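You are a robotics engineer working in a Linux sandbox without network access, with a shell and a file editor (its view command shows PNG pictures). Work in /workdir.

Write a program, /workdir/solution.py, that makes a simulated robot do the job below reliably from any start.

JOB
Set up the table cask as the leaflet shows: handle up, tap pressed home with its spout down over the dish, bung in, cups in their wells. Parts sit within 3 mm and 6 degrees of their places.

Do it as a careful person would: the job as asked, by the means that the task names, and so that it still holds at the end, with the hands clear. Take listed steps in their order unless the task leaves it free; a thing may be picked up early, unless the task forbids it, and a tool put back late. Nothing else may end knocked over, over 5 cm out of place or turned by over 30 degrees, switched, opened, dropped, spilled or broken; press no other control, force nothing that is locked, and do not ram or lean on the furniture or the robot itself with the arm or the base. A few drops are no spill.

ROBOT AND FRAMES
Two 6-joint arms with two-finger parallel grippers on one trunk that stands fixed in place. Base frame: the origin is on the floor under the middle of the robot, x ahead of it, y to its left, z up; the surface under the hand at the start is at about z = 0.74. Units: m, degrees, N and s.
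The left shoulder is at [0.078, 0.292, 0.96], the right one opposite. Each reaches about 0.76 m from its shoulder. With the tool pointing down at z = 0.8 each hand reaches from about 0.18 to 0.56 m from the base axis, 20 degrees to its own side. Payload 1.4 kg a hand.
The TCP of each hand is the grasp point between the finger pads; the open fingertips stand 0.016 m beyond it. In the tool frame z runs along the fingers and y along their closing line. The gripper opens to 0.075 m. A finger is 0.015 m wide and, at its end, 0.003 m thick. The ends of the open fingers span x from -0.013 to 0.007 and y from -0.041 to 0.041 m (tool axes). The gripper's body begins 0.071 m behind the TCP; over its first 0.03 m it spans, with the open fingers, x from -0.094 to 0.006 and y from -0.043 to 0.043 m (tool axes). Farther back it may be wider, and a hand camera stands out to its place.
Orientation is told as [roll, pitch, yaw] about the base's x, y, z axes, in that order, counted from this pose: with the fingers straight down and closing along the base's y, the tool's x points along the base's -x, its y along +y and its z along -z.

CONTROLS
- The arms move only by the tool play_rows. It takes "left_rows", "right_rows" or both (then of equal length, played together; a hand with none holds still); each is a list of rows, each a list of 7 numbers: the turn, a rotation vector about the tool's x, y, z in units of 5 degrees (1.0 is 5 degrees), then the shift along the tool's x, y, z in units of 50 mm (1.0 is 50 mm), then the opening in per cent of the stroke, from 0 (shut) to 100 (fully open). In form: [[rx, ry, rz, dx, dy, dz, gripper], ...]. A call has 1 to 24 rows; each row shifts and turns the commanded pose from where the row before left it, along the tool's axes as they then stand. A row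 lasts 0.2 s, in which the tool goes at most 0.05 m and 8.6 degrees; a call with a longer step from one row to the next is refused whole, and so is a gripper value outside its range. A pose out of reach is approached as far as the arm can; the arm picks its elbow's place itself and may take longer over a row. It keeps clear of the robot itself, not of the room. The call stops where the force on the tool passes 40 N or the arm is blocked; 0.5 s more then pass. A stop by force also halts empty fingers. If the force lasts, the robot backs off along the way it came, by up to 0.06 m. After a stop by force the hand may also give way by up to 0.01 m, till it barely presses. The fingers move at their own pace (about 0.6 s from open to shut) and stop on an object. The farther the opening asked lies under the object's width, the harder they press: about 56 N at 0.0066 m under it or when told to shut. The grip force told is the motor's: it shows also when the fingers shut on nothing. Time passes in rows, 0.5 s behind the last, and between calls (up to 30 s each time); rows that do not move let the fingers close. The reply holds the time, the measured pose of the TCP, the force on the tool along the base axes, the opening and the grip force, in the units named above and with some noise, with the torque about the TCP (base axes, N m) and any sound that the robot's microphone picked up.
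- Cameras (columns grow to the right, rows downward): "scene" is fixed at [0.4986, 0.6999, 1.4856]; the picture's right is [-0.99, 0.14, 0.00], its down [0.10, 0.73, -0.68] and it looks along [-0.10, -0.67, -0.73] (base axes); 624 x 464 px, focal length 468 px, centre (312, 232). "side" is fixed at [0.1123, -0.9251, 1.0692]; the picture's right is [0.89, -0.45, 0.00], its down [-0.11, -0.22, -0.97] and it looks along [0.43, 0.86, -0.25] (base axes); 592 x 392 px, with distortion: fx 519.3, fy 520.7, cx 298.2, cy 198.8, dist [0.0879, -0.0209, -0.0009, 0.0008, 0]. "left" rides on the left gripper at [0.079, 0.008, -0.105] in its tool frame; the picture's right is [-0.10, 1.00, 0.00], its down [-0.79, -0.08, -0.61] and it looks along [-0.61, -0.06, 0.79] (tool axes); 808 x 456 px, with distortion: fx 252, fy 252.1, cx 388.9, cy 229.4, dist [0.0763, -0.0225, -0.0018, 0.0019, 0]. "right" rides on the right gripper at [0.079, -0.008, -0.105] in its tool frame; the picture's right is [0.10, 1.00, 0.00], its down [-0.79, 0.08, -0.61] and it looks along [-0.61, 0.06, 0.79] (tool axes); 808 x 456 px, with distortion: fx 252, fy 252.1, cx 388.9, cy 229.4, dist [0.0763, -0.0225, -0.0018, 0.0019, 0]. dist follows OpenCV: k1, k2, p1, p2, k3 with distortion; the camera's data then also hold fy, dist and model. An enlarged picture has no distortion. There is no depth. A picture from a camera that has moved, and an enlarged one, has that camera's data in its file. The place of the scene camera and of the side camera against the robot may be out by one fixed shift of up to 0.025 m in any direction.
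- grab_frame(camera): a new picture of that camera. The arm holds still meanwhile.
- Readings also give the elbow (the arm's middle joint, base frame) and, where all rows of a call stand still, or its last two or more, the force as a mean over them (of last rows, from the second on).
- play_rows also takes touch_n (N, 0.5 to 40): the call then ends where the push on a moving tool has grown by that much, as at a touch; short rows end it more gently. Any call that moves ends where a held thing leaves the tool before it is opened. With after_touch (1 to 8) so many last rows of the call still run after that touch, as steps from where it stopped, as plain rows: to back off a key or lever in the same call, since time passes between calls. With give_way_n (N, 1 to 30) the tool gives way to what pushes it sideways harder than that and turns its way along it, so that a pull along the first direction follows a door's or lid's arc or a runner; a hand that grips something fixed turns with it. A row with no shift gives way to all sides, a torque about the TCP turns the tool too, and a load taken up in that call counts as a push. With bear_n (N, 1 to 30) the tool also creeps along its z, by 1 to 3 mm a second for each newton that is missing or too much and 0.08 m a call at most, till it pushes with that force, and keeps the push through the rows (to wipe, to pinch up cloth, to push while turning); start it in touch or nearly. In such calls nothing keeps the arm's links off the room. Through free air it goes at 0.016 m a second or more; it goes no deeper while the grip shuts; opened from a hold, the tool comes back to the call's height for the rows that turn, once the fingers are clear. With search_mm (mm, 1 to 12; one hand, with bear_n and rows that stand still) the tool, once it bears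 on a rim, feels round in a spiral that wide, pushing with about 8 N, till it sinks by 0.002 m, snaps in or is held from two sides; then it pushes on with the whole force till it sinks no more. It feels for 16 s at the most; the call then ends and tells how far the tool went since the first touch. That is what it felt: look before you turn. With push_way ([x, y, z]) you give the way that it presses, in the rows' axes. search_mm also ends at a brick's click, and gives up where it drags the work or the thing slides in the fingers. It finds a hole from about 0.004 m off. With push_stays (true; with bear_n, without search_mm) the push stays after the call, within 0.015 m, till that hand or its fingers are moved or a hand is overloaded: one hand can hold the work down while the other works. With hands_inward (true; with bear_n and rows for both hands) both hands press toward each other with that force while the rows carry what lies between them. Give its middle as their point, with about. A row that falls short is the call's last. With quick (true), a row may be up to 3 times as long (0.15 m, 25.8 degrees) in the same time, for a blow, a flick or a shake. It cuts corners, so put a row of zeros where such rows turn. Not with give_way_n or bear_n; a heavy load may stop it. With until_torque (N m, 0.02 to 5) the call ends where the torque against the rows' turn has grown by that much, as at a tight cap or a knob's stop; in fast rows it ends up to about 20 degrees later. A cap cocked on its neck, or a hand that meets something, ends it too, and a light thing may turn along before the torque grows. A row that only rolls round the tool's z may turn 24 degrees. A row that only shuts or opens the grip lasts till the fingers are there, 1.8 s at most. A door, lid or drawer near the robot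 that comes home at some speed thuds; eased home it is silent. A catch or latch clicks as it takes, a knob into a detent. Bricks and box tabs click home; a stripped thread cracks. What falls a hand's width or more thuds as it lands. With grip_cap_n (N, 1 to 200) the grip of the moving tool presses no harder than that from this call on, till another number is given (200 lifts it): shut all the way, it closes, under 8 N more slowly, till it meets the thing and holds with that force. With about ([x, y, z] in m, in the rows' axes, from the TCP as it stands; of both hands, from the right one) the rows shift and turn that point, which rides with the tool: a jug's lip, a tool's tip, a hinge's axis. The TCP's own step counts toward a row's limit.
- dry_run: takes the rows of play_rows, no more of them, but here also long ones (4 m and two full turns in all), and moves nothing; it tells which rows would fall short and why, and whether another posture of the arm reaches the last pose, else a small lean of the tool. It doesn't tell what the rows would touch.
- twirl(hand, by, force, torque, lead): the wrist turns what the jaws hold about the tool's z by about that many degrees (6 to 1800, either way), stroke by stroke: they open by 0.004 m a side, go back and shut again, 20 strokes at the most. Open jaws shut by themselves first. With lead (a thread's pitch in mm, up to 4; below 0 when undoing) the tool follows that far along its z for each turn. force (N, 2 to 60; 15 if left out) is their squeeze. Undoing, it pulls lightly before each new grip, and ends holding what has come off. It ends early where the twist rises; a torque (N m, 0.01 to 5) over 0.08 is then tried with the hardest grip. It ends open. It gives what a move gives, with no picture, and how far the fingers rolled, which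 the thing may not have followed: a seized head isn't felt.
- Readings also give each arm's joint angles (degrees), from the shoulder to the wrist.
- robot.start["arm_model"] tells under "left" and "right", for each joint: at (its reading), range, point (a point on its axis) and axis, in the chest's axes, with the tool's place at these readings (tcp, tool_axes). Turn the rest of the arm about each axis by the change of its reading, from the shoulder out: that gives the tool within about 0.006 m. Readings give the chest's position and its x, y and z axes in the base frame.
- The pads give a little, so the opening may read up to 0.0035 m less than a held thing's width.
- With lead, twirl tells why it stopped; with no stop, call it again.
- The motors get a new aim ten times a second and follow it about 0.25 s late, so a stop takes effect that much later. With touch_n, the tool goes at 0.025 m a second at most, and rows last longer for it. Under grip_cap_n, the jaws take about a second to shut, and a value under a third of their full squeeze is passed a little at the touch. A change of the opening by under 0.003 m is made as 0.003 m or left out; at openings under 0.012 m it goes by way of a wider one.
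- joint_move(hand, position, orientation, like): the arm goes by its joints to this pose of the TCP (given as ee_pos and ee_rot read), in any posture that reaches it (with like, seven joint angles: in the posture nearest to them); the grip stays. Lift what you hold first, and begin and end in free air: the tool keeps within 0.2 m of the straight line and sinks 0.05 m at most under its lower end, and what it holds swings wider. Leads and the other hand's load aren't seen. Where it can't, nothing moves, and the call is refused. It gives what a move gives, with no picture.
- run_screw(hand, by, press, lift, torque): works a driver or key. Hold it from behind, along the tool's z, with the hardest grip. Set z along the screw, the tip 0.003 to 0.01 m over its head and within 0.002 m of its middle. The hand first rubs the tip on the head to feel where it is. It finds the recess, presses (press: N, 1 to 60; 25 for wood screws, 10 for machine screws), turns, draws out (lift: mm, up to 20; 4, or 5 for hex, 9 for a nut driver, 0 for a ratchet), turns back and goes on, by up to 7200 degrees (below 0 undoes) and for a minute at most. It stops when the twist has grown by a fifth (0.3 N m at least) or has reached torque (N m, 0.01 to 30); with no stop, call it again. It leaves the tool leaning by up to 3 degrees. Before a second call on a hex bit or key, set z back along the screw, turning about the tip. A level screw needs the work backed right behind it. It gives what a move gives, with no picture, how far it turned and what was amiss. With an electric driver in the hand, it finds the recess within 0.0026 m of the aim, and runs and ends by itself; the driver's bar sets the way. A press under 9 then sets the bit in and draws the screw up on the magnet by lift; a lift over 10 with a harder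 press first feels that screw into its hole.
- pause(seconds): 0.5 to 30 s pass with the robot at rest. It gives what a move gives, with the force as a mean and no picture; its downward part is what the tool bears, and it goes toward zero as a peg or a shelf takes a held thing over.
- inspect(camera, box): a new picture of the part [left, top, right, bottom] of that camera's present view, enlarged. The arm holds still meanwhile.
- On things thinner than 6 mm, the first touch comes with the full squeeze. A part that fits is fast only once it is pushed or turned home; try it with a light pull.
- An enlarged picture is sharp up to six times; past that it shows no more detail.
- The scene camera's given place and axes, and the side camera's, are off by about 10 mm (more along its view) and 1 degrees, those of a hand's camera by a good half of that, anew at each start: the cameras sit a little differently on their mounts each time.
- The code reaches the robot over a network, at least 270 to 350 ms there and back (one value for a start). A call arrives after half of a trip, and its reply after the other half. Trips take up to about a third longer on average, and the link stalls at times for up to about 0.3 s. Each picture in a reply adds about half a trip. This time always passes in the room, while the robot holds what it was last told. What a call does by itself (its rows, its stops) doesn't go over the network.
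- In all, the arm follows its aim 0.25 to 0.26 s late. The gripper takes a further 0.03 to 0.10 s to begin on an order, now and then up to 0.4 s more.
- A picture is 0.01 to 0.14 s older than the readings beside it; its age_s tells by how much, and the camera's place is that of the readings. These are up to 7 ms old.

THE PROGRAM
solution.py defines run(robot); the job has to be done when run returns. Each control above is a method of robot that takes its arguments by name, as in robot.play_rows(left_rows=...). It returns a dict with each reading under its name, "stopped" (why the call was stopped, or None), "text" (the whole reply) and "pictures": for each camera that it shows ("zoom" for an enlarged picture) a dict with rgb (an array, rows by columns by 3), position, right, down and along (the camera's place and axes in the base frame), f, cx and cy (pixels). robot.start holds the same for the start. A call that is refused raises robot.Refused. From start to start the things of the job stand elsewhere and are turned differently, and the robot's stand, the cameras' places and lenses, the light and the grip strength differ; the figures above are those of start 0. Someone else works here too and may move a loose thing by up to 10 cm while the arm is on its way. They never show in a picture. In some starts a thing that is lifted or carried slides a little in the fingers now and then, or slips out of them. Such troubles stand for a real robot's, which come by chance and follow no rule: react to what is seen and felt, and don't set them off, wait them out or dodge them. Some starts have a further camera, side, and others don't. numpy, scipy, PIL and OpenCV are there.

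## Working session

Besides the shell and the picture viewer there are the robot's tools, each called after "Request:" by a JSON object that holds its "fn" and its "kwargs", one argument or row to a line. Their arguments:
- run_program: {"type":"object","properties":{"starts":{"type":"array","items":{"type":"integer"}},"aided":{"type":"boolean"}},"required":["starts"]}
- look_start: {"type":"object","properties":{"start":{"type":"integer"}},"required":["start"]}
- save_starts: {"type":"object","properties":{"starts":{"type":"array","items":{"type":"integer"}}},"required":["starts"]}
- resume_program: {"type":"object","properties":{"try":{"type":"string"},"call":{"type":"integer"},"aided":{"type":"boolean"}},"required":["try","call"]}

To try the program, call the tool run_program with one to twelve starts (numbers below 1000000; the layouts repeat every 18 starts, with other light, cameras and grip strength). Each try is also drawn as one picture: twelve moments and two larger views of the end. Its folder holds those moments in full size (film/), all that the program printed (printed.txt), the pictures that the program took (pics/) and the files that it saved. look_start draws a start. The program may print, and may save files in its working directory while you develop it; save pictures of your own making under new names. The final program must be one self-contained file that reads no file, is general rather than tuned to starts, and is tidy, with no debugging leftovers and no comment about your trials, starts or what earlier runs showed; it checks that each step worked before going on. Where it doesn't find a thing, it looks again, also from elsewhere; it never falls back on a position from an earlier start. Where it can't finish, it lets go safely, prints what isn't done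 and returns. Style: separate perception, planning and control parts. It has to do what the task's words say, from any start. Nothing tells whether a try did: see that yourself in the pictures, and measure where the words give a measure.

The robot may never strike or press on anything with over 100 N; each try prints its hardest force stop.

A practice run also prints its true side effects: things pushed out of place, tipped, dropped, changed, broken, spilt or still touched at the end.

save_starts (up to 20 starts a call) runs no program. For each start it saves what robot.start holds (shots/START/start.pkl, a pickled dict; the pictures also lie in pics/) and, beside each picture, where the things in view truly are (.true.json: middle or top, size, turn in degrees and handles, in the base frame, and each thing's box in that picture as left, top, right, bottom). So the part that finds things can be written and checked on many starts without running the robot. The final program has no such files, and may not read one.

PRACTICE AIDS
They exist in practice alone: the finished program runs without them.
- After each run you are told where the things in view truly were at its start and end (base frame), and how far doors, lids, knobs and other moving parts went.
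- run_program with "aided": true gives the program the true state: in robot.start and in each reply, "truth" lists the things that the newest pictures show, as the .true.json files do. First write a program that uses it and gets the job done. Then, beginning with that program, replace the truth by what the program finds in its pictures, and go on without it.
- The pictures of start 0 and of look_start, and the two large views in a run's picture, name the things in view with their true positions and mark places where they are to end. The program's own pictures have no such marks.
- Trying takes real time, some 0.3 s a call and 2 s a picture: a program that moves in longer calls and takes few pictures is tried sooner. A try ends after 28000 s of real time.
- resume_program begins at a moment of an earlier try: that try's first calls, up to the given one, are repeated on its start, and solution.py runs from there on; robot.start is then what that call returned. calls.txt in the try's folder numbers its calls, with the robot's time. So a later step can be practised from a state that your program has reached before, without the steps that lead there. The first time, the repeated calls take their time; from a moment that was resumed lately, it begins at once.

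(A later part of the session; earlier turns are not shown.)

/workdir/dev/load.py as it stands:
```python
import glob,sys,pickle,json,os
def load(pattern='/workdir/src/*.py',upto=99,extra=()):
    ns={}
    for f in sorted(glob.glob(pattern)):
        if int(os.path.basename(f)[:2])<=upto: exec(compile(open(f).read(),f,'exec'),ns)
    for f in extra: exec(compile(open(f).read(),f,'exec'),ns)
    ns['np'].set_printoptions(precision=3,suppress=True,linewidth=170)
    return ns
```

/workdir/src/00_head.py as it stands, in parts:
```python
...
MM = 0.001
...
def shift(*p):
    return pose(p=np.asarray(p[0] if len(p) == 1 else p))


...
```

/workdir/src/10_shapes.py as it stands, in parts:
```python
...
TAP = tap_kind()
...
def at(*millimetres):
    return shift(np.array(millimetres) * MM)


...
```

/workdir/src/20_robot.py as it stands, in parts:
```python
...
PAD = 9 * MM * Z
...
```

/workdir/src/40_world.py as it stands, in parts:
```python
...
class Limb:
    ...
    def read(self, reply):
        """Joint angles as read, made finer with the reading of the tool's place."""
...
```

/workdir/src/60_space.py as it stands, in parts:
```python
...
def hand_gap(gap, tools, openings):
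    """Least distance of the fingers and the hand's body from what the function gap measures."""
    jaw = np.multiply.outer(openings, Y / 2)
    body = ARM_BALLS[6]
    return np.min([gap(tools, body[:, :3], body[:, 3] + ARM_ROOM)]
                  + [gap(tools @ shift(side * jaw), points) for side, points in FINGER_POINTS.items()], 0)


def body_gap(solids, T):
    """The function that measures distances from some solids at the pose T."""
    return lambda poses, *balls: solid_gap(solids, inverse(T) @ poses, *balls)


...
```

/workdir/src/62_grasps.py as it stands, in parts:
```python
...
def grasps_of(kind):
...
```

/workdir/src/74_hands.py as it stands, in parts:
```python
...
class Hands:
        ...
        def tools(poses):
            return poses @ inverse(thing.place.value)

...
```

```bash
cd /workdir && cat src/64_plan.py && cat dev/dbg.py
```

```text
class Stop:
    """A pose on a thing's way, with each arm's Stations for bringing it there and for taking it on.

    In the air, giver holds the thing at the joint angles q.
    """

    def __init__(self, T, bring, take, cost=0.0, giver=None, q=None):
        self.T, self.bring, self.take, self.cost, self.giver, self.q = T, bring, take, cost, giver, q

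    def least(self, grasps):
        return min(((take.costs + grasps.costs).min() for take in self.take.values()), default=np.inf)


class OneGrasp:
    """Stands for Stations where only the grasp k is of use."""

    def __init__(self, T, grasps, k):
        self.tools, self.ways = T @ grasps.tools, np.zeros((len(grasps.costs), 3))
        self.costs = np.where(np.arange(len(grasps.costs)) == k, 0, np.inf)


class Move:
    """One carry: an arm takes a thing with the grasp k at one stop and leaves it at the next.

    via are the stops between the first and the last one of the whole chain.
    """

    def __init__(self, limb, grasps, k, chain, cost):
        self.limb, self.cost, self.via, self.in_air = limb, cost, chain[1:-1], bool(chain[1].giver)
        self.width, self.opening = grasps.widths[k], grasps.openings[k]
        take, bring = chain[0].take[limb], chain[1].bring[limb]
        self.start = chain[0].T
        self.grasp, self.take_way = inverse(self.start) @ take.tools[k], take.ways[k]
        self.goal, self.leave_way = bring.tools[k] @ inverse(self.grasp), bring.ways[k]


def counter_force(T, tools):
    """The force by which tools on the cask at T bear a unit push on the tap and keep the cask from tipping."""
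    points = (inverse(T) @ tools @ shift(PAD))[..., :3, 3]
    return T[:3, 2] - np.multiply.outer((points[..., 1] - TAP_SEAT[1, 3]) / (112 * MM - points[..., 2]), Z)


def most_force(limb, q, force):
    """How many times a force the soft arm can put forth before it lags so far that it is stopped."""
    frames = limb.frames(q)
    J = jacobian(frames, (frames[..., 6, :, :] @ shift(PAD))[..., :3, 3])
    lags = np.einsum('...ij,...i->...j', J[..., :3, :], force) / STIFFNESS
    turned = norm(np.einsum('...ij,...j->...i', J[..., 3:, :], lags))
    room = np.where(lags > 0, JOINT_HIGH - q, q - JOINT_LOW) + np.sign(lags) * limb.zero.value + 2 * DEG
    return np.minimum(42 * DEG / turned, (np.minimum(room, 28 * DEG) / (abs(lags) + 1e-9)).min(-1))


class Planner:
    TABLE_COST = 4
    HANDOVER_COST = 8

    def __init__(self, world):
        self.world = world
        self.rng = np.random.default_rng(0)

    def park(self, limb):
        """Joint angles that keep an arm out of the other's way."""
        return np.array([-limb.sign * 75, -15, 100, 80, 0, 0]) * DEG

    def space(self, limb, without=()):
        """An arm's space while the other one is parked."""
        return Space(self.world, limb, without, self.park(self.world.other(limb)))

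    def viewpoint(self, limb, point):
        """Joint angles at which the hand points at a spot of the table from well above all things."""
        places = self.rng.uniform((0.24, point[1] - 0.2, 1.0), (0.5, point[1] + 0.2, 1.12), (400, 3))
        tools = frame(point - places, np.cross(Z, places - limb.root[:3, 3]), places)
        q = limb.solve(tools)
        fine = limb.margin(q) > 5 * DEG
        if not fine.any():
            return None
        free = Space(self.world, limb).clearance(q[fine], STROKE) >= FAR
        return q[fine][free][np.argmin(tools[fine][free, 2, 2])] if free.any() else None

    def stop(self, thing, T, grasps, up=Z, cost=0.0):
        stations = {limb: Stations(self.space(limb, [thing]), thing.kind, T, grasps, up,
                                   len(grasps.costs) - 1 if limb is thing.limb else None)
                    for limb in self.world.limbs}
        return Stop(T, stations, stations, cost)

    def hold(self, limb, tap):
        """The Move by which an arm takes hold of the seated cask, well away from the tap's place."""
        cask = self.world.one(CASK)
        grasps = clear_of(cask_holds(), cask, self.world.riders(cask))
        stations = Stations(self.space(limb, [cask, tap]), CASK, cask.T, grasps, lift=0)
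        k = np.flatnonzero(np.isfinite(stations.costs))
        if not len(k):
            return None
        q = limb.solve(stations.tools[k])
        balls = ball_centres(limb.frames(q))
        room = (norm(balls - apply(cask.T @ TAP_SEAT, [0, 0.03, 0.12])) - BALL_RADII).min(1)
        weakness = np.maximum(23 - most_force(limb, q, counter_force(cask.T, stations.tools[k])), 0)
        costs = stations.costs[k] + grasps.costs[k] + 60 * np.maximum(0.16 - room, 0) + 0.7 * weakness
        return Move(limb, grasps, k[costs.argmin()], [Stop(cask.T, {limb: stations}, {limb: stations})] * 2,
                    costs.min())

    def seat_stop(self, thing, seat, grasps):
        """The stop at a seat. One arm has the tap by its barrel while the other holds the cask."""
        if seat.kind is not TAP:
            return self.stop(thing, shift(seat.up * seat.loose) @ seat.T, grasps, seat.up)
        stations = {}
        for limb in self.world.limbs:
            hold = self.hold(self.world.other(limb), thing)
            if hold:
                space = Space(self.world, limb, [thing], hold.limb.solve(hold.goal @ hold.grasp), [hold.width])
                stations[limb] = Stations(space, TAP, seat.T, grasps, seat.up,
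                                          len(grasps.costs) - 1 if limb is thing.limb else None)
                most = np.nan_to_num(most_force(limb, limb.solve(stations[limb].tools), -seat.up))
                weakness = 3 * (1 - grasps.tools[:, 2, 2] ** 2) + 0.6 * np.maximum(42 - most, 0)
                stations[limb].costs += np.where(grasps.widths > 14 * MM, hold.cost + weakness, np.inf)
        return Stop(seat.T, stations, stations)

    def handover(self, thing, grasps, k, giver, q):
        """The stop where the giver, at the joint angles q, holds a thing out with the grasp k."""
        tool = giver.frames(q)[6]
        T = tool @ inverse(grasps.tools[k])
        taker = self.world.other(giver)
        space = Space(self.world, taker, [thing], q, [grasps.widths[k], grasps.openings[k]])
        return Stop(T, {giver: OneGrasp(T, grasps, k)},
                    {taker: Stations(space, thing.kind, T, grasps, tool[:3, 2])}, self.HANDOVER_COST, giver, q)

    def stands(self, thing, count):
        """So many ways to stand a thing down, drawn from those not far from how it is turned now."""
        stands = np.array(thing.kind.stands)
        turns = angle_between(stands[:, 2, :3], thing.T[2, :3])
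        turns[abs(stands[:, 2, 2] - stands[turns.argmin(), 2, 2]) > 0.5] = np.inf
        return stands[np.argmin(turns + self.rng.uniform(0, 100 * DEG, (count, len(stands))), 1)]

    def table_poses(self, thing, goal, haste=1, rest=None):
        """Poses on free parts of the table: first the roomy ones and, with haste, those on the way."""
        kind, count = thing.kind, 3000
        rests = self.stands(thing, count) if rest is None else rest[None]
        side = 0.55 - kind.radius / 2
        spots = np.c_[self.rng.uniform((0.24, -side), (0.66, side), (count, 2)), np.full(count, TABLE_Z)]
        poses = (shift(spots) @ spin(Z, self.rng.uniform(0, 2 * np.pi, count))
                 @ shift(-apply(rests, kind.middle[None])[:, 0] * [1, 1, 0]) @ rests)
        room = np.clip(1.5 * (0.21 - abs(spots[:, 0] - 0.45)) + 0.06, 0, 0.12)
        for other in self.world.known():
            if not other.goes_with(thing):
                local = apply(inverse(other.T), spots + 20 * MM * Z)
                room = np.min([room] + [solid.distance(local) for solid in other.kind.solids], 0)
        detour = norm(spots - thing.middle) + norm(spots - goal[:3, 3])
        poses = poses[np.argsort((0.3 + 0.7 * haste) * detour - 5 * room + self.rng.uniform(0, 0.5, count))]
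        return poses[self.space(self.world.limbs[0], [thing]).solid_gap(poses, kind.points) > 20 * MM]

    def table_stops(self, thing, poses, grasps):
        return (self.stop(thing, T, grasps, cost=self.TABLE_COST) for T in poses)

    def promising(self, thing, poses, grasps, last):
        """Those of the poses, the best first, at which a thing can be had in a way that suits the stop last."""
        best = np.full(len(poses), np.inf)
        for limb, bring in last.bring.items():
            space, wanted = self.space(limb, [thing]), bring.costs + grasps.costs
            for k in np.argsort(wanted + self.rng.uniform(0, 6, len(wanted)))[:16]:
                costs = np.where(wanted[k] + 2 < best, 0, np.inf)
                if tips_over(thing.kind, poses[0], grasps.tools[k]):
                    for tilted in TIPPING[::-4]:
                        costs = rate(space, poses @ tilted @ grasps.tools[k], grasps.widths[k], costs)
                costs = rate(space, poses @ grasps.tools[k], grasps.openings[k], costs)
                best = np.minimum(best, costs + wanted[k])
        order = np.argsort(best + self.rng.uniform(0, 3, len(best)))
        yield from poses[order[np.isfinite(best[order])]]

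    def air_stops(self, thing, grasps, stops):
        """Handovers from grasps that can be had at one of the stops to grasps that suit the goal."""
        givers = [(limb, take.costs + grasps.costs) for stop in stops if stop is not stops[1]
                  for limb, take in stop.take.items() if np.isfinite(take.costs).any()]
        while givers and thing.kind is not CASK:
            giver, costs = givers[int(len(givers) * self.rng.uniform() ** 3)]
            taker = self.world.other(giver)
            wanted = stops[1].bring[taker].costs if taker in stops[1].bring else np.zeros(len(costs))
            k, j = (np.argmin(c + self.rng.uniform(0, 5, len(c)))
                    for c in (costs, np.where(np.isfinite(wanted), wanted, 99) + grasps.costs))
            tools = pose(Rotation.random(300, self.rng).as_matrix(),
                         self.rng.uniform((0.3, -0.08, 0.92), (0.5, 0.08, 1.1), (300, 3)))
            q = giver.solve(tools)
            met = tools @ inverse(grasps.tools[k]) @ grasps.tools[j]
            ease = np.minimum(giver.margin(q), taker.margin(taker.solve(met)))
            q = q[np.argmax(ease)]
            if ease.max() > 8 * DEG and self.space(giver, [thing]).clearance(q[None], STROKE)[0] >= FAR:
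                yield self.handover(thing, grasps, k, giver, q)
            else:
                yield Stop(None, {}, {})

    def first_stop(self, thing):
        """The thing's grasps, the one that holds it now being the last, and the stop where it is."""
        grasps = clear_of(grasps_of(thing.kind), thing, self.world.riders(thing))
        if thing.kind is CASK and thing.tumbled:
            grasps = grasps + rolled_cask_grasps()
        holder = thing.limb
        if not holder:
            first = self.stop(thing, thing.T, grasps)
            if thing.kind.radius < SMALL and first.least(grasps) > 13:
                grasps = sum((askew(self.space(limb, [thing]), thing, grasps, self.rng)
                              for limb in self.world.limbs), grasps)
                first = self.stop(thing, thing.T, grasps)
            return grasps, first
        grasps = grasps + Grasps([inverse(thing.place.value)], [holder.opening + 2 * MM], 0, 0.2)
        first = self.handover(thing, grasps, len(grasps.costs) - 1, holder, holder.q)
        first.take[holder] = first.bring[holder]
        return grasps, first

    def next_move(self, thing, seat, before=None):
        """The first carry of the cheapest chain that brings a thing to a seat, or None.

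        The stops of the Move before are tried first.
        """
        grasps, first = self.first_stop(thing)
        stops = [first, self.seat_stop(thing, seat, grasps)]
        floor = stops[0].least(grasps) + stops[1].least(grasps)
        if not np.isfinite(floor):
            return None
        for stop in before.via if before else ():
            if not stop.giver:
                stops.append(self.stop(thing, stop.T, grasps, cost=stop.cost))
            else:
                unlike = norm((stop.T @ grasps.tools - stop.giver.frames(stop.q)[6]).reshape(-1, 16))
                for k in {unlike.argmin(), len(unlike) - 1 if stop.giver is thing.limb else unlike.argmin()}:
                    stops.append(self.handover(thing, grasps, k, stop.giver, stop.q))

        def carries(a, b):
            return {limb: a.take[limb].costs + b.bring[limb].costs + grasps.costs + b.cost + 0.1
                    for limb in a.take if limb in b.bring}

        def more_stops():
            poses = self.table_poses(thing, seat.T)
            roomy = self.table_stops(thing, poses, grasps)
            apt = self.table_stops(thing, self.promising(thing, poses, grasps, stops[1]), grasps)
            yield itertools.islice(roomy, 12)
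            while True:
                yield itertools.chain(itertools.islice(apt, 8), itertools.islice(roomy, 6),
                                      itertools.islice(self.air_stops(thing, grasps, stops), 20))

        batches = more_stops()
        known = {}
        for batch in range(12):
            for a, b in itertools.product(stops, stops):
                if (a, b) not in known:
                    known[a, b] = min((c.min() for c in carries(a, b).values()), default=np.inf)
            lengths = np.array([[known[a, b] for b in stops] for a in stops])
            total, after = dijkstra(lengths.T, indices=1, return_predecessors=True)
            if total[0] < max(floor + 8 + 5 * batch, before.cost if before else 0):
                break
            stops += list(next(batches))
        if after[0] < 0:
            return None
        chain = [0]
        while chain[-1] != 1:
            chain.append(after[chain[-1]])
        limb, costs = min(carries(first, stops[chain[1]]).items(), key=lambda item: item[1].min())
        return Move(limb, grasps, costs.argmin(), [stops[k] for k in chain], total[0])

    def move_aside(self, thing, rest=None):
        """The Move that leaves a thing on a free and handy part of the table, or None.

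        A held thing that can't be stood there is brought down just as it hangs in the fingers.
        """
        grasps, first = self.first_stop(thing)
        moves = []
        for count, stop in enumerate(self.table_stops(thing, self.table_poses(thing, thing.T, 0, rest)[:120], grasps)):
            for limb in [thing.limb] if thing.limb else self.world.limbs:
                costs = (first.take[limb].costs + stop.bring[limb].costs + grasps.costs
                         + 2 * min(stop.least(grasps), 50))
                if np.isfinite(costs.min()):
                    moves.append(Move(limb, grasps, costs.argmin(), [first, stop], costs.min()))
            if len(moves) > 12 or moves and count > 40:
                break
        if not moves and thing.limb and rest is None:
            hanging = frame(-Z, Y) @ thing.place.value
            lowest = min(apply(hanging, thing.kind.points)[:, 2].min(), -FINGERTIP - 1 * MM)
            return self.move_aside(thing, shift(-lowest * Z) @ hanging)
        return min(moves, key=lambda move: move.cost, default=None)

    def pick_cost(self, thing):
        grasps, first = self.first_stop(thing)
        return first.least(grasps)

    def shut_in(self, seats):
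        """The small things that will be hard to take when the cask lies in its saddles."""
        small = [thing for thing in self.world.known() if thing.kind.radius < SMALL and not thing.base]
        with self.world.imagined():
            for thing, seat in zip([*self.world.all(SADDLE), self.world.one(CASK)],
                                   [seat for seat in seats if seat.kind in (SADDLE, CASK)]):
                thing.mount(seat.base, seat.place, 1, 1)
            later = {thing: self.pick_cost(thing) for thing in small}
        return [thing for thing in small if later[thing] > 15 or later[thing] > max(self.pick_cost(thing) + 3, 9)]
import time, traceback
from PIL import Image
np.set_printoptions(precision=3,suppress=True,linewidth=170)
NAMES={'cask plinth':PLINTH,'cask saddle':SADDLE,'table cask':CASK,'wooden bung':BUNG,'drip dish':DISH,'tasting cup':CUP,'brass tap':TAP,'tap block':BLOCK,'saddle rack':RACK}
class D: job=None; n=0; t=0; calls=0; log=None; reply=None; t0=time.time(); rocks=0
def log(*a):
    if D.log is None: D.log=open('log.txt','w')
    print(f'{D.calls:4d} {D.t:6.0f}',*a,file=D.log,flush=True)
def say(*a): log(*a); print(D.calls,*a)
def tw(A,B): return (pose_twist(inverse(A)@B)/np.repeat([MM,DEG],3)).round(1)
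def wrap(cls,name):
    old=getattr(cls,name)
    def deco(f): setattr(cls,name,lambda s,*a,**k:f(lambda:old(s,*a,**k),s,*a,**k))
    return deco
def save(camera,picture,tag=''):
    w=D.job.world; im=np.ascontiguousarray(picture.rgb.copy()); scr=w.screens(camera); C=inverse(camera.T)
    for th in w.known():
        o=Outline(th.kind.mesh,C@th.T,picture,scr(th),300)
        if len(o)==0: continue
        off,st=edge_peaks(picture,o,3); good=(st*np.exp(-0.5*off**2)).max(1)>0.15
        for u,g in zip(o.pixels,good): cv2.circle(im,tuple(np.round(u*16).astype(int)),12,(0,255,0) if g else (255,0,255),-1,cv2.LINE_AA,4)
    Image.fromarray(im).save(f'v{D.calls:04d}{tag}_{camera.name}.jpg',quality=85)
def dump(tag=''):
    import pickle
    w=D.job.world; ix=lambda b:None if b is None else ('L',w.limbs.index(b)) if isinstance(b,Limb) else ('T',w.things.index(b))
    pickle.dump(dict(f=w.filter.save(),things=[(ix(t.base),t.known) for t in w.things],limbs=[(l.aim,l.reading,l.torques,l.opening) for l in w.limbs],homes={w.things.index(k):v for k,v in D.job.homes.items()},
        start=D.start,sockets=[(t.socket,t.tumbled) for t in w.things],arms=[(a.droop,a.friction,a.grip,a.gripped,a.exit) for a in D.job.hands.arms.values()],calls=D.calls),open(f'w{D.calls:04d}{tag}.pkl','wb'))
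class Proxy:
    def __init__(s,r): s.r=r; s.start=r.start; s.Refused=r.Refused
    def __getattr__(s,k):
        def f(**kw):
            r=getattr(s.r,k)(**kw); D.calls+=1; D.t=r.get('t',D.t)
            if k!='inspect': D.reply=r
            if r.get('stopped'): log('STOPPED',k,r['stopped'].replace('stopped in row','row').split(';')[0][:90])
            for l in r['text'].split('\n'):
                if 'sound' in l.lower() or 'heard' in l.lower(): log('SOUND',l[:100])
            return r
        return f
@wrap(Eyes,'track')
def _(old,s,thing,shots,upsets):
    T=thing.T; m=old(); main=len(upsets)>2
    if main and (m is None or m<0.8 or far_apart(T,thing.T,4*MM,6*DEG)) or m==0: log('    track',thing.kind.name,'main' if main else 'mark',m and round(m,2),[c.name for c,_ in shots],tw(T,thing.T))
    if main and m is not None and m<0.7:
        for c,p in shots: save(c,p)
    return m
@wrap(Finder,'identify')
def _(old,s,things,camera,middle):
    th=old(); log('  identify',camera.name,things[-1].kind.name,middle[:2],'->',th and (th.kind.name,th.middle,round(yaw_of(th.T)/DEG),th.T[2,:3].round(1))); return th
@wrap(Job,'survey')
def _(old,s):
    old(); out=''
    for t in s.robot.start.get('truth',[]):
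        if t['name'] in NAMES:
            d=[norm((x.middle-t['centre'])[:2]) for x in s.world.all(NAMES[t['name']]) if x.known]
            if not d or min(d)>0.008: out+=f" {t['name']} {d and round(min(d)*1e3)}"
    say('survey missing',[t.kind.name for t in s.missing()],'off:',out)
    for c in s.world.cameras: save(c,s.eyes.zoom(c),'s')
    dump('s')
@wrap(Job,'fetch')
def _(old,s,thing): log('FETCH',thing.kind.name,thing.middle); old(); log('  fetched',thing.middle)
@wrap(Hands,'put_down')
def _(old,s,thing,move,by_sight=True): old(); log('  put down',thing.kind.name,'air' if move.in_air else 'table',tw(move.goal,thing.T))
@wrap(Arm,'follow')
def _(old,s,path,*a,**k):
    q0=s.limb.q; old(); d=(s.limb.q-path[-1])/DEG
    if abs(d).max()>3: log('    lag',s.limb.name,d.round(1),'path',(np.r_[[q0],path[-3:]]/DEG).round().astype(int).tolist(),D.reply['text'].split('\n')[0][:150])
@wrap(Hands,'grasp')
def _(old,s,thing,move,*a):
    try: old()
    except Strayed: log('    missed? opening',round(move.limb.opening/MM,1),tw(thing.T@move.grasp,move.limb.T)); raise
@wrap(Eyes,'find_handle')
def _(old,s,cask): T=cask.T; old(); log('  find_handle',tw(T,cask.T))
@wrap(Eyes,'find_in_hand')
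def _(old,s,th): T=th.T; r=old(); log('  find_in_hand',r,tw(T,th.T)); return r
@wrap(Tapping,'push_home')
def _(old,s):
    l=s.helper.limb; log('    helper',l.name,'most',round(most_force(l,l.q,counter_force(s.cask.T,l.T))),l.T[:3,2].round(1),'pusher',round(most_force(s.limb,s.limb.q,-s.seat.up))); dump('p'); n=D.pushes=0; r=old()
    say('tap',r,'at',s.seat.forces[D.pushes-1],'N drift',round(s.cradle.errors(s.cask)[0]/MM)); return r
@wrap(Job,'recover')
def _(old,s,trouble): dump('t'); D.troubles=getattr(D,'troubles',0)+1; log('TROUBLE',trouble,'@',[f.name for f in traceback.extract_tb(trouble.__traceback__) if f.name not in('_','<lambda>')][-3:]); return old()
@wrap(Job,'fill')
def _(old,s,seat):
    log('FILL',seat.kind.name,seat.T[:3,3]); dump(); old()
    th=min(s.world.all(seat.kind),key=lambda t:seat.errors(t)[0]); e=seat.errors(th); log('  =>',f'{e[0]/MM:.1f} mm {e[1]/DEG:.1f} deg',tw(seat.T,th.T))
    if not seat.holds(th): log('off',seat.kind.name,tw(seat.T,th.T))
@wrap(Planner,'next_move')
def _(old,s,thing,seat,before=None):
    t=time.time(); m=old()
    log('  plan',m and (m.limb.name,''.join('A' if x.giver else 'T' for x in m.via),round(m.cost,1),round(m.width/MM),(m.grasp[:3,3]/MM).round(),m.grasp[:3,2].round(1)),f'{time.time()-t:.0f}s'); return m
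@wrap(Hands,'pick')
def _(old,s,thing,move): old(); log('  picked',round(move.limb.opening/MM,1),tw(move.grasp,inverse(thing.place.value)))
@wrap(Hands,'tow')
def _(old,s,base,handle,move):
    T=base.T; g=move.goal@inverse(handle.T)@T; log('TOW',base.kind.name,tw(T,g),move.limb.name,move.width); old(); say('towed',base.kind.name,tw(T,g)[[0,1,5]],'got',tw(T,base.T)[[0,1,5]])
@wrap(Arm,'rock')
def _(old,s,*a): D.rocks+=1; return old()
@wrap(Arm,'line_up')
def _(old,s,tool,point,way,gap,tol,tries=10):
    n=D.rocks; m=old()
    if tries: D.last=f'    line_up J{s.lead_joint(point,way)+1} {D.rocks-n} rocks {m/MM:.2f}'
    else: log(D.last,f'seen {m/MM:.2f}')
    return m
@wrap(Seating,'look_after_push')
def _(old,s):
    old(); w=s.hands.world; pl=w.one(PLINTH); x=''; D.pushes=getattr(D,'pushes',0)+1
    if s.seat.kind is TAP: x=f" cask {tw(pl.T@CASK_SEAT,s.seat.base.T)} sad {[round(float(np.arcsin((inverse(pl.T)@t.T)[1,2])/DEG),1) for t in w.all(SADDLE)]}"
    log('    pushed',tw(s.seat.base.T@s.place,s.thing.T),x)
def slim(st):
    st={k:v for k,v in st.items() if k!='text'}; st['pictures']={k:{**p,'rgb':p['rgb'].shape} for k,p in st['pictures'].items()}; return st
def fat(st):
    st=dict(st); st['pictures']={k:{**p,'rgb':np.zeros(p['rgb'],np.uint8)} for k,p in st['pictures'].items()}; return st
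def restore(j,d):
    w=j.world; w.filter.restore(d['f'])
    for t,(b,k) in zip(w.things,d['things']):
        t.known=k; t.base=None if b is None else (w.limbs if b[0]=='L' else w.things)[b[1]]
        if t.limb: t.limb.held=t
    for t,v in zip(w.things,d.get('sockets',[(None,False)]*14)): t.socket,t.tumbled=v
    for l,v in zip(w.limbs,d['limbs']): l.aim,l.reading,l.torques,l.opening=v
    for a in j.hands.arms.values(): a.grip=0 if a.limb.held else 100*a.limb.opening/STROKE; a.gripped=a.limb.opening
    for a,v in zip(j.hands.arms.values(),d.get('arms',[])): a.droop,a.friction,a.grip,a.gripped,a.exit=v
    j.homes={w.things[k]:v for k,v in d['homes'].items()}; j.seats=leaflet_steps(w); D.calls=d['calls']
STATE=None
def experiment(j): j.finish()
def run(robot):
    p=Proxy(robot)
    if STATE:
        import pickle,base64,zlib
        d=pickle.loads(zlib.decompress(base64.b64decode(STATE))); D.start=d['start']; p.start=fat(D.start); D.job=j=Job(p); restore(j,d)
    else: D.start=slim(robot.start); D.job=j=Job(p)
    try: experiment(j) if STATE else j.run()
    finally:
        say('errors',' '.join(f"{s.kind.name[:3]} {min(s.errors(t) for t in j.world.all(s.kind))[0]/MM:.1f}/{min(s.errors(t) for t in j.world.all(s.kind))[1]/DEG:.1f}" for s in j.seats),f'troubles {getattr(D,"troubles",0)} t {D.t:.0f} real {time.time()-D.t0:.0f}')
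```

```bash
cd /workdir && cat src/60_space.py | sed -n 1,80p && cat dev/pre.py dev/plantest.py && grep -n "plan\|picked\|missed" runs/027_start30/log.txt | sed -n 1,80p | cut -c1-150 | grep -A2 " 18 \[" | head -60
```

```text
# ======================================================================================
# Planning: free space and routes through it
# ======================================================================================

FAR = 35 * MM
ARM_ROOM = 4 * MM
TRAVEL_ROOM = 30 * MM
TABLE_GRAZE = 2 * MM
BATCH = 600


def solid_gap(solids, poses, points, radii=0):
    """Least distance, up to FAR, of some solids from points or balls given in each of the poses."""
    gaps = np.full(len(poses), FAR)
    radii = np.broadcast_to(radii, len(points))
    middle = points.mean(0)
    centres = poses[:, :3, :3] @ middle + poses[:, :3, 3]
    reach = (norm(points - middle) + radii).max() + FAR
    for solid in solids:
        within = np.flatnonzero(solid.box_distance(centres) < reach)
        for first in range(0, len(within), BATCH):
            near = within[first:first + BATCH]
            moved = apply(poses[near].astype(np.float32), points.astype(np.float32))
            distance = solid.box_distance(moved) - radii
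            close = distance < np.minimum(gaps[near], FAR)[:, None]
            distance[close] = solid.distance(moved[close]) - np.broadcast_to(radii, close.shape)[close]
            gaps[near] = np.minimum(gaps[near], distance.min(1))
    return gaps


def hand_gap(gap, tools, openings):
    """Least distance of the fingers and the hand's body from what the function gap measures."""
    jaw = np.multiply.outer(openings, Y / 2)
    body = ARM_BALLS[6]
    return np.min([gap(tools, body[:, :3], body[:, 3] + ARM_ROOM)]
                  + [gap(tools @ shift(side * jaw), points) for side, points in FINGER_POINTS.items()], 0)


def body_gap(solids, T):
    """The function that measures distances from some solids at the pose T."""
    return lambda poses, *balls: solid_gap(solids, inverse(T) @ poses, *balls)


@functools.cache
def finger_solids(*openings):
    """Solids that cover the fingers at all of these openings, given in millimetres."""
    return [Solid([np.split(finger_mesh(opening * MM, part).triangles, 2)[side] for opening in openings])
            for part in (FINGER[1:4], FINGER[3:]) for side in (0, 1)]


class Space:
    """What one arm may run into: the table, the things, the trunk, itself and the other arm.

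    other_q and jaws, if given, stand for the other arm's joint angles and for its openings.
    """

    def __init__(self, world, limb, without=(), other_q=None, jaws=None):
        self.limb = limb
        other = world.other(limb)
        frames = other.frames(other_q)
        jaws = np.round(np.array(jaws or [other.opening]) / MM)
        self.gaps = [body_gap(finger_solids(*jaws), frames[6]), body_gap(TRUNK.solids, np.eye(4))]
        self.gaps += [body_gap(thing.kind.solids, thing.T) for thing in world.known()
                      if not any(map(thing.goes_with, (limb, *without)))]
        self.other = ball_centres(frames)

    def solid_gap(self, poses, points, radii=0):
        return np.min([gap(poses, points, radii) for gap in self.gaps], 0)

    def gap(self, poses, points, radii=0):
        heights = poses[:, 2, :3] @ points.T + poses[:, 2, 3:] - radii
        gaps = np.minimum(heights.min(1) - TABLE_Z + TABLE_GRAZE, self.solid_gap(poses, points, radii))
        reach = (norm(points) + radii).max() + BALL_RADII + FAR
        near = norm(poses[:, None, :3, 3] - self.other) < reach
        for j in np.flatnonzero(near.any(0)):
            k = near[:, j]
            centres = np.einsum('nij,ni->nj', poses[k, :3, :3], self.other[j] - poses[k, :3, 3])
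            apart = cdist(centres, points) - radii - BALL_RADII[j] - ARM_ROOM
import sys,time,glob; sys.path.insert(0,'/workdir/dev')
from load import load
globals().update(load(extra=['/workdir/dev/aid.py']))
import sys,time; sys.path.insert(0,'/workdir/dev')
from load import *
globals().update(load(upto=69,extra=['/workdir/dev/aid.py']))
rng=np.random.default_rng(1)
def setq(l,q): l.torques=own_weight(link_frames(q)); l.aim=l.reading=q-l.error(l.torques)
full=sys.argv[1]=='full'
for n in map(int,sys.argv[2:]):
    st,tr=load_start(n); w=World(st); aid_world(w,tr,lambda th,G,t:(th.kind is TAP and [pickle.load(open(f'/workdir/shots/{n}/tap.pkl','rb'))] or [None])[0] if th.kind is TAP and n not in (12,16) else G[rng.integers(len(G))],n); P=Planner(w); TW=Towing(w,P); seats=leaflet_steps(w)
    for l in w.limbs: setq(l,P.park(l))
    out=f'== {n}'
    for base,mk in ((w.one(PLINTH),lambda:TW.plinth_tasks(seats,seats)),(w.one(RACK),TW.rack_tasks)):
        t=time.time(); tasks=mk(); a=[TW.strain(base,base.T,k) for k in tasks]; r=TW.plan(base,base.T,tasks)
        f=lambda a:' '.join(f'{x:.0f}' for x in a)
        out+=f' | {base.kind.name[:6]} [{f(a)}]'
        if r:
            h,m=r; T=m.goal@inverse(h.T)@base.T; d=T[:2,3]-base.T[:2,3]; out+=f' tow {(d/MM).round()} {yaw_of(inverse(base.T)@T)/DEG:.0f} {m.limb.name[0]} c{m.cost:.0f} w{m.width/MM:.0f} crowd {TW.crowding(base,T):.0f}'; base.put(T,1,1)
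            out+=f' -> [{f([TW.strain(base,base.T,k) for k in tasks])}]'
        out+=f' {time.time()-t:.0f}s'
    print(out,flush=True)
    if not full: continue
    out='    '; used=set()
    for th in P.shut_in(seats):
        t=time.time(); m=P.move_aside(th); out+=f' FETCH {th.kind.name} '+('NONE' if m is None else f'{m.limb.name[0]}{m.cost:.0f} w{m.width/MM:.0f} {m.goal[:2,3].round(2)}')+f'({time.time()-t:.0f}s)'
        if m: th.put(m.goal,1,1)
    for seat in seats:
        t=time.time(); thing=min([x for x in w.all(seat.kind) if x not in used],key=lambda x:x.T[0,3] if seat.kind is SADDLE else norm(x.middle-seat.T[:3,3])); used.add(thing)
        m=P.next_move(thing,seat); out+=f' {thing.kind.name[:3]}:'+('NONE' if m is None else f"{m.limb.name[0]}{''.join('A' if s.giver else 'T' for s in m.via)}{m.cost:.0f}")+f'({time.time()-t:.0f}s)'
        thing.mount(seat.base,seat.place,1,1)
    print(out,flush=True)
```

```bash
cd /workdir && export OMP_NUM_THREADS=1 && cat > dev/t1.py <<'E'
exec(open('/workdir/dev/pre.py').read())
np.set_printoptions(precision=2,suppress=True,linewidth=170)
def show():
    g=grasps_of(TAP); gap=body_gap(TAP.solids[-1:],np.eye(4))
    kg=np.min([hand_gap(gap,g.tools@at(x,0,z),g.widths) for x in np.arange(-2.5,2.6,1.25) for z in (0,2)],0)
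    pt=(g.tools@shift(PAD))[:,:3,3]/MM
    k=np.flatnonzero((abs(g.widths-0.018)<1e-4)&(abs(g.tools[:,0,1])>0.99)&(pt[:,2]>25))
    for i in k: print(pt[i].round(),g.tools[i,:3,2].round(1),'wide to key' if g.tools[i,1,0]<0 else '',round(g.costs[i],2),round(kg[i]/MM,1))
    print(len(g.costs))
show()
E
python dev/t1.py | head -120; grep -n "plan\|picked\|missed" runs/027_start30/log.txt | cut -c1-150 | sed -n 1,70p
```

```text
[ 0.  2. 37.] [ 0. -0.  1.]  4.93 3.1
[ 0. -3. 37.] [ 0.  -0.2  1. ] wide to key 5.18 -2.1
[ 0.  2. 37.] [ 0.  -0.2  1. ]  4.45 1.7
[ 0.  1. 38.] [ 0.  -0.3  1. ]  4.0 0.2
[ 0. -3. 36.] [ 0.  -0.5  0.9] wide to key 3.57 -1.5
[ 0.  1. 38.] [ 0.  -0.5  0.9]  3.57 -0.7
[ 0.  0. 38.] [ 0.  -0.6  0.8]  3.49 -2.0
[ 0. -4. 34.] [ 0.  -0.7  0.7] wide to key 3.48 -1.6
[ 0. -1. 38.] [ 0.  -0.8  0.6]  3.21 -1.7
[ 0. -4. 33.] [ 0.  -0.9  0.5] wide to key 2.65 -1.5
[ 0. -2. 37.] [ 0.  -1.   0.3]  2.53 -1.7
[ 0. -3. 32.] [ 0.  -1.   0.2] wide to key 2.0 -1.8
[ 0. -3. 37.] [ 0.  -1.   0.2]  1.99 -1.7
[ 0. -3. 32.] [ 0. -1. -0.]  2.25 -1.9
[ 0. -3. 36.] [ 0.  -1.  -0.2] wide to key 1.43 -1.3
[ 0. -2. 31.] [ 0.  -1.  -0.3]  1.47 -2.0
[ 0. -2. 31.] [ 0.  -0.9 -0.5]  0.6 -0.6
[ 0. -4. 35.] [ 0.  -0.9 -0.5] wide to key 0.8 -2.0
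[ 0. -1. 30.] [ 0.  -0.8 -0.6]  0.44 0.4
[ 0. -0. 30.] [ 0.  -0.7 -0.7]  0.31 2.3
[ 0. -4. 34.] [ 0.  -0.7 -0.7] wide to key 0.6 -2.0
[ 0.  0. 30.] [ 0.  -0.6 -0.8]  0.2 2.6
[ 0.  1. 30.] [ 0.  -0.5 -0.9]  0.11 3.2
[ 0. -3. 32.] [ 0.  -0.5 -0.9] wide to key 0.11 -1.5
[ 0.  1. 30.] [ 0.  -0.3 -1. ]  0.05 3.7
[ 0. -3. 32.] [ 0.  -0.3 -1. ] wide to key 0.05 1.3
[ 0.  2. 31.] [ 0.  -0.2 -1. ]  0.01 3.6
[ 0. -3. 31.] [ 0.  -0.2 -1. ] wide to key 0.01 1.6
[ 0.  2. 31.] [ 0.  0. -1.]  0.0 3.1
[ 0. -2. 31.] [ 0.  0. -1.] wide to key 0.0 2.1
[ 0.  3. 31.] [ 0.   0.2 -1. ]  0.01 1.7
[ 0. -2. 31.] [ 0.   0.2 -1. ] wide to key 0.01 4.0
[ 0.  3. 32.] [ 0.   0.3 -1. ]  0.05 0.2
[ 0. -1. 30.] [ 0.   0.3 -1. ] wide to key 0.05 4.3
[ 0.  3. 32.] [ 0.   0.5 -0.9]  0.11 -0.7
[ 0. -1. 30.] [ 0.   0.5 -0.9] wide to key 0.11 3.8
[ 0.  4. 33.] [ 0.   0.6 -0.8]  0.2 0.8
[ 0. -0. 30.] [ 0.   0.6 -0.8] wide to key 0.2 4.3
[ 0.  4. 34.] [ 0.   0.7 -0.7]  0.31 1.9
[ 0.  0. 30.] [ 0.   0.7 -0.7] wide to key 0.31 3.4
[ 0.  4. 34.] [ 0.   0.8 -0.6]  0.44 2.7
[ 0.  1. 30.] [ 0.   0.8 -0.6] wide to key 0.44 2.8
[ 0.  4. 35.] [ 0.   0.9 -0.5]  0.6 3.5
[ 0.  2. 31.] [ 0.   0.9 -0.5] wide to key 0.6 3.4
[ 0.  4. 35.] [ 0.   1.  -0.3]  0.79 3.6
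[ 0.  2. 31.] [ 0.   1.  -0.3] wide to key 0.79 3.6
[ 0.  3. 36.] [ 0.   1.  -0.2]  1.0 3.6
[ 0.  3. 31.] [ 0.   1.  -0.2] wide to key 1.0 3.6
[ 0.  3. 36.] [ 0.  1. -0.]  1.23 3.3
[ 0.  3. 32.] [ 0.  1. -0.] wide to key 1.23 3.3
[ 0.  3. 37.] [0.  1.  0.2] wide to key 1.49 2.8
[ 0.  3. 32.] [0.  1.  0.2]  1.49 1.9
[ 0.  2. 37.] [0.  1.  0.3] wide to key 1.78 4.0
[ 0.  4. 33.] [0.  1.  0.3]  1.78 0.4
[ 0.  2. 37.] [0.  0.9 0.5] wide to key 2.08 4.3
[ 0.  4. 33.] [0.  0.9 0.5]  2.08 -0.6
[ 0.  1. 38.] [0.  0.8 0.6] wide to key 2.42 3.8
[ 0.  4. 34.] [0.  0.8 0.6]  2.42 0.4
[ 0.  0. 38.] [0.  0.7 0.7] wide to key 2.78 3.5
[ 0.  4. 34.] [0.  0.7 0.7]  2.78 1.7
[ 0. -0. 38.] [0.  0.6 0.8] wide to key 3.16 2.4
[ 0.  4. 35.] [0.  0.6 0.8]  3.16 2.6
[ 0. -1. 38.] [0.  0.5 0.9] wide to key 3.57 1.6
[ 0.  3. 36.] [0.  0.5 0.9]  3.57 3.5
[ 0. -1. 38.] [0.  0.3 1. ] wide to key 4.0 -0.2
[ 0.  3. 36.] [0.  0.3 1. ]  4.0 3.7
[ 0. -2. 37.] [0.  0.2 1. ] wide to key 4.45 -1.8
[ 0.  3. 37.] [0.  0.2 1. ]  4.45 3.8
[ 0. -1. 34.] [ 0. -0.  1.] wide to key 6.13 -2.1
[ 0.  1. 34.] [ 0. -0.  1.]  4.93 4.5
[ 0.  1. 34.] [ 0.  -0.2  1. ]  4.45 3.4
[ 0. -1. 34.] [ 0.  -0.3  1. ] wide to key 4.88 -2.1
[ 0.  1. 34.] [ 0.  -0.3  1. ]  4.0 1.2
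[ 0.  1. 34.] [ 0.  -0.5  0.9]  3.57 -0.2
[ 0.  1. 35.] [ 0.  -0.6  0.8]  3.88 -1.6
[ 0. -1. 33.] [ 0.  -0.7  0.7] wide to key 2.78 -1.8
[ 0. -0. 33.] [ 0.  -0.9  0.5] wide to key 2.79 -1.8
[ 0.  0. 35.] [ 0.  -0.9  0.5]  2.94 -1.8
[ 0. -0. 33.] [ 0.  -1.   0.2] wide to key 2.64 -2.0
[ 0.  0. 35.] [ 0.  -1.   0.2]  1.84 -1.4
[ 0. -0. 35.] [ 0.  -1.  -0.2] wide to key 1.63 -2.0
[ 0.  0. 33.] [ 0.  -1.  -0.3]  1.05 -1.2
[ 0.  0. 33.] [ 0.  -0.9 -0.5]  0.6 0.6
[ 0. -0. 35.] [ 0.  -0.9 -0.5] wide to key 1.63 -2.0
[ 0.  1. 33.] [ 0.  -0.8 -0.6]  0.44 2.1
[ 0.  1. 33.] [ 0.  -0.7 -0.7]  0.31 3.1
[ 0.  1. 33.] [ 0.  -0.6 -0.8]  0.2 4.1
[ 0. -1. 35.] [ 0.  -0.6 -0.8] wide to key 0.33 -1.8
[ 0.  1. 34.] [ 0.  -0.5 -0.9]  0.11 4.5
[ 0. -1. 34.] [ 0.  -0.5 -0.9] wide to key 0.11 -0.0
[ 0.  1. 34.] [ 0.  -0.3 -1. ]  0.05 4.7
[ 0. -1. 34.] [ 0.  -0.3 -1. ] wide to key 0.05 0.4
[ 0.  1. 34.] [ 0.  -0.2 -1. ]  0.01 4.9
[ 0. -1. 34.] [ 0.  -0.2 -1. ] wide to key 0.01 2.6
[ 0.  1. 34.] [ 0.  0. -1.]  0.0 4.4
[ 0. -1. 34.] [ 0.  0. -1.] wide to key 0.0 4.7
[ 0.  1. 34.] [ 0.   0.2 -1. ]  0.01 3.3
[ 0. -1. 34.] [ 0.   0.2 -1. ] wide to key 0.01 4.2
[ 0.  1. 34.] [ 0.   0.3 -1. ]  0.05 2.5
[ 0. -1. 34.] [ 0.   0.3 -1. ] wide to key 0.05 4.9
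[ 0.  1. 34.] [ 0.   0.5 -0.9]  0.11 2.2
[ 0. -1. 34.] [ 0.   0.5 -0.9] wide to key 0.11 5.5
[ 0.  1. 35.] [ 0.   0.6 -0.8]  0.2 3.4
[ 0. -1. 33.] [ 0.   0.6 -0.8] wide to key 0.2 4.9
[ 0.  1. 35.] [ 0.   0.7 -0.7]  0.31 4.9
[ 0. -1. 33.] [ 0.   0.7 -0.7] wide to key 0.31 4.9
[ 0.  1. 35.] [ 0.   0.8 -0.6]  0.44 5.7
[ 0. -1. 33.] [ 0.   0.8 -0.6] wide to key 0.44 5.7
[ 0.  0. 35.] [ 0.   0.9 -0.5]  0.6 6.2
[ 0. -0. 33.] [ 0.   0.9 -0.5] wide to key 0.6 6.3
[ 0.  0. 35.] [ 0.   1.  -0.3]  0.79 6.4
[ 0. -0. 33.] [ 0.   1.  -0.3] wide to key 0.79 6.5
[ 0.  0. 35.] [ 0.   1.  -0.2]  1.0 6.5
[ 0. -0. 33.] [ 0.   1.  -0.2] wide to key 1.0 6.5
[ 0.  0. 35.] [ 0.  1. -0.]  1.23 6.3
[ 0.  0. 33.] [ 0.  1. -0.] wide to key 1.23 6.3
[ 0. -0. 35.] [0.  1.  0.2] wide to key 1.49 5.5
[ 0.  0. 33.] [0.  1.  0.2]  1.49 4.9
[ 0. -0. 35.] [0.  1.  0.3] wide to key 1.78 4.9
[ 0.  0. 33.] [0.  1.  0.3]  1.78 3.6
42:  72    100   plan ('left', 'T', np.float64(14.4), 12, array([ 5.,  0., 35.]), array([-0.5, -0. , -0.9])) 21s
43:  92    177   picked 11.2 [ 0.2 -0.3  1.8  0.3  0.3 -0.3]
44:  92    177   plan ('left', 'T', np.float64(11.8), 13, array([ 4.,  0., 33.]), array([-0.4,  0. , -0.9])) 3s
46: 105    201   plan ('right', '', np.float64(6.0), 12, array([-31.,   0.,  40.]), array([ 0.9, -0. , -0.5])) 4s
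47: 123    246   picked 11.5 [-0.2 -0.1  0.5  0.2  0.3 -0.1]
48: 123    246   plan ('right', '', np.float64(3.4), 14, array([-30.,  -0.,  40.]), array([ 0.9, -0. , -0.5])) 1s
54: 156    323   plan ('left', '', np.float64(6.6), 12, array([26., -0., 46.]), array([-0.6, -0. , -0.8])) 3s
55: 176    375   picked 11.5 [-0.1 -0.1  3.   0.2 -0.1 -0.1]
56: 176    375   plan ('left', '', np.float64(2.8), 14, array([24., -0., 44.]), array([-0.6, -0. , -0.8])) 2s
62: 196    418   plan ('left', '', np.float64(7.1), 48, array([-3., -5., 26.]), array([ 0.3,  0.5, -0.8])) 2s
65: 204    427     missed? opening 64.4 [  0.8  -0.3 -52.1  -0.1   0.3   0. ]
70: 211    427   plan ('left', '', np.float64(8.9), 48, array([ 6., -4., 25.]), array([-0.6,  0.4, -0.7])) 1s
73: 225    462   picked 46.9 [-0.9 -2.3  0.7 -2.8 -0.7  2.7]
74: 225    462   plan ('left', 'T', np.float64(10.5), 49, array([ 7., -1., 25.]), array([-0.6,  0.3, -0.7])) 14s
77: 238    494   plan ('left', '', np.float64(4.2), 48, array([ 0.,  0., 28.]), array([ 0., -0., -1.])) 5s
78: 253    523   picked 46.9 [-0.9  0.2 -1.9 -0.   0.8 -0.2]
79: 253    523   plan ('left', '', np.float64(2.4), 49, array([-0., -0., 30.]), array([ 0.,  0., -1.])) 1s
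84: 274    562   plan ('right', '', np.float64(5.6), 16, array([ 0., 79., 86.]), array([ 0. , -0.2, -1. ])) 1s
86: 292    607   picked 15.7 [-2.4  0.2  1.3  0.4 11.7 -1.8]
87: 292    607   plan ('right', '', np.float64(2.8), 18, array([-0., 82., 85.]), array([ 0. , -0.4, -0.9])) 1s
93: 323    688   plan ('left', 'A', np.float64(30.3), 18, array([ 9.,  2., 11.]), array([-1. , -0.2, -0. ])) 15s
94: 343    749   picked 16.8 [ 0.2 -0.   1.4 -0.9  0.3  0.2]
95: 343    749   plan ('left', 'A', np.float64(25.2), 19, array([ 8.,  1., 11.]), array([-1. , -0.2,  0. ])) 2s
97: 347    759   plan ('right', '', np.float64(17.1), 18, array([ 1.,  3., 42.]), array([-0.1, -0.4, -0.9])) 3s
98: 362    806     missed? opening 23.4 [ 0.4  3.2  5.4  0.8 -0.4 -0.5]
102: 368    813   plan ('right', '', np.float64(16.9), 18, array([ 1.,  3., 42.]), array([-0.1, -0.4, -0.9])) 3s
104: 386    851   picked 22.0 [ 0.2  2.4  1.3  2.5  0.1 -6.7]
105: 386    851   plan ('right', '', np.float64(14.4), 24, array([-2.,  3., 41.]), array([-0.1, -0.4, -0.9])) 3s
130: 499   1095   plan ('left', '', np.float64(3.3), 16, array([-0., 81., 87.]), array([ 0. , -0.5, -0.9])) 1s
134: 518   1149   picked 15.7 [ 0.8  0.3 -1.5 -0.6  0.2  0.6]
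137: 525   1149   plan ('left', '', np.float64(1.5), 18, array([-0., 80., 89.]), array([-0. , -0.5, -0.9])) 1s
141: 543   1192   plan ('left', '', np.float64(1.5), 17, array([-0., 81., 89.]), array([-0. , -0.4, -0.9])) 0s
146: 564   1229   plan ('left', '', np.float64(27.3), 48, array([-11.,   1.,  30.]), array([ 1. , -0.2, -0.2])) 5s
147: 582   1272   picked 46.9 [-2.2 -0.4 -0.5 -0.7 -1.1 -2.7]
148: 582   1272   plan ('left', '', np.float64(20.4), 49, array([-11.,   2.,  28.]), array([ 1. , -0.2, -0.2])) 1s
151: 616   1361   plan ('right', '', np.float64(17.8), 18, array([-0.,  2., 43.]), array([ 0. , -0.3, -1. ])) 2s
152: 635   1404   picked 16.8 [-0.3 -0.2 -0.6  0.  -0.3 -0.8]
153: 635   1404   plan ('right', '', np.float64(14.6), 19, array([ 0.,  2., 43.]), array([ 0. , -0.3, -1. ])) 1s
159: 667   1462   plan ('right', 'TA', np.float64(49.1), 6, array([13., 29., 29.]), array([-0.4, -0.9, -0.1])) 12s
162: 686   1519   picked 3.8 [0.7 1.2 0.8 8.2 0.2 1.5]
163: 686   1519   plan ('right', 'TA', np.float64(37.1), 6, array([12., 28., 28.]), array([-0.4, -0.9, -0. ])) 1s
165: 699   1545   plan ('right', 'A', np.float64(30.9), 18, array([8., 1., 5.]), array([-0.9, -0.2,  0.5])) 1s
166: 717   1586   picked 16.4 [ 1.3 -0.3 -2.  -1.  -0.3  0.1]
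167: 717   1586   plan ('right', 'A', np.float64(23.2), 18, array([9., 2., 3.]), array([-0.9, -0.2,  0.5])) 2s
169: 722   1596   plan ('left', '', np.float64(15.1), 18, array([-0.,  2., 43.]), array([ 0. , -0.3, -1. ])) 2s
170: 736   1637     missed? opening 22.4 [-4.9  0.6 -0.4 -0.1 -0.3  0.5]
174: 742   1642   plan ('left', '', np.float64(15.1), 18, array([-0.,  2., 43.]), array([ 0. , -0.3, -1. ])) 1s
175: 759   1678   picked 16.8 [ 1.2 -0.1  0.2 -0.  -0.3 -0.8]
176: 759   1678   plan ('left', '', np.float64(12.7), 19, array([ 0.,  1., 43.]), array([-0. , -0.3, -1. ])) 2s
197: 894   2029   plan ('left', '', np.float64(3.2), 16, array([ 0., 81., 87.]), array([-0. , -0.5, -0.9])) 1s
198: 913   2085   picked 15.4 [-1.6 -0.1  0.2 -0.7 -0.   1. ]
201: 920   2085   plan ('left', '', np.float64(1.5), 17, array([ 0., 82., 86.]), array([-0. , -0.5, -0.9])) 1s
207: 948   2150   plan ('left', '', np.float64(5.0), 22, array([ 5.,  5., 29.]), array([-0.5, -0.5, -0.7])) 1s
209: 965   2194   picked 20.6 [ 1.1 -0.1  0.2 -0.1  0.4  0.3]
210: 965   2194   plan ('left', '', np.float64(2.3), 23, array([ 5.,  6., 28.]), array([-0.5, -0.5, -0.7])) 0s
217:1002   2281   plan ('left', '', np.float64(3.2), 16, array([ 0., 81., 87.]), array([-0. , -0.5, -0.9])) 2s
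218:1017   2311   picked 15.7 [-0.5  0.1  0.4 -0.3 -0.1  0.3]
219:1017   2311   plan ('left', '', np.float64(1.5), 18, array([-0., 81., 86.]), array([-0. , -0.5, -0.9])) 1s
224:1042   2370   plan ('left', '', np.float64(3.9), 43, array([ 3., -3., 39.]), array([-0.6,  0.6, -0.6])) 1s
225:1059   2410   picked 40.9 [-6.4 -0.5  2.5 -0.1 -1.2  0.1]
226:1059   2410   plan ('left', '', np.float64(2.0), 43, array([-0.,  1., 43.]), array([-0.6,  0.6, -0.6])) 1s
231:1083   2476   plan ('right', '', np.float64(3.8), 43, array([-1.,  4., 39.]), array([ 0.2, -0.8, -0.6])) 1s
232:1101   2528   picked 41.6 [ 0.9  0.  -0.3 -0.6  0.   0.5]
233:1101   2528   plan ('right', '', np.float64(1.7), 44, array([-1.,  5., 38.]), array([ 0.2, -0.8, -0.6])) 1s
239:1122   2598   plan ('left', '', np.float64(3.2), 16, array([ 0., 81., 87.]), array([-0. , -0.5, -0.9])) 1s
240:1140   2641   picked 15.4 [-1.4 -0.4 -0.5  0.2 -0.2 -0.5]
243:1147   2641   plan ('left', '', np.float64(1.5), 17, array([-0., 82., 87.]), array([ 0. , -0.5, -0.9])) 0s
252:1179   2722   plan ('left', '', np.float64(3.2), 16, array([-0., 81., 87.]), array([ 0. , -0.5, -0.9])) 1s
253:1196   2758   picked 15.4 [-6.   0.3  1.3 -0.6 -1.3  0. ]
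254:1196   2758   plan ('left', '', np.float64(1.5), 17, array([-0., 86., 83.]), array([-0. , -0.4, -0.9])) 0s
```

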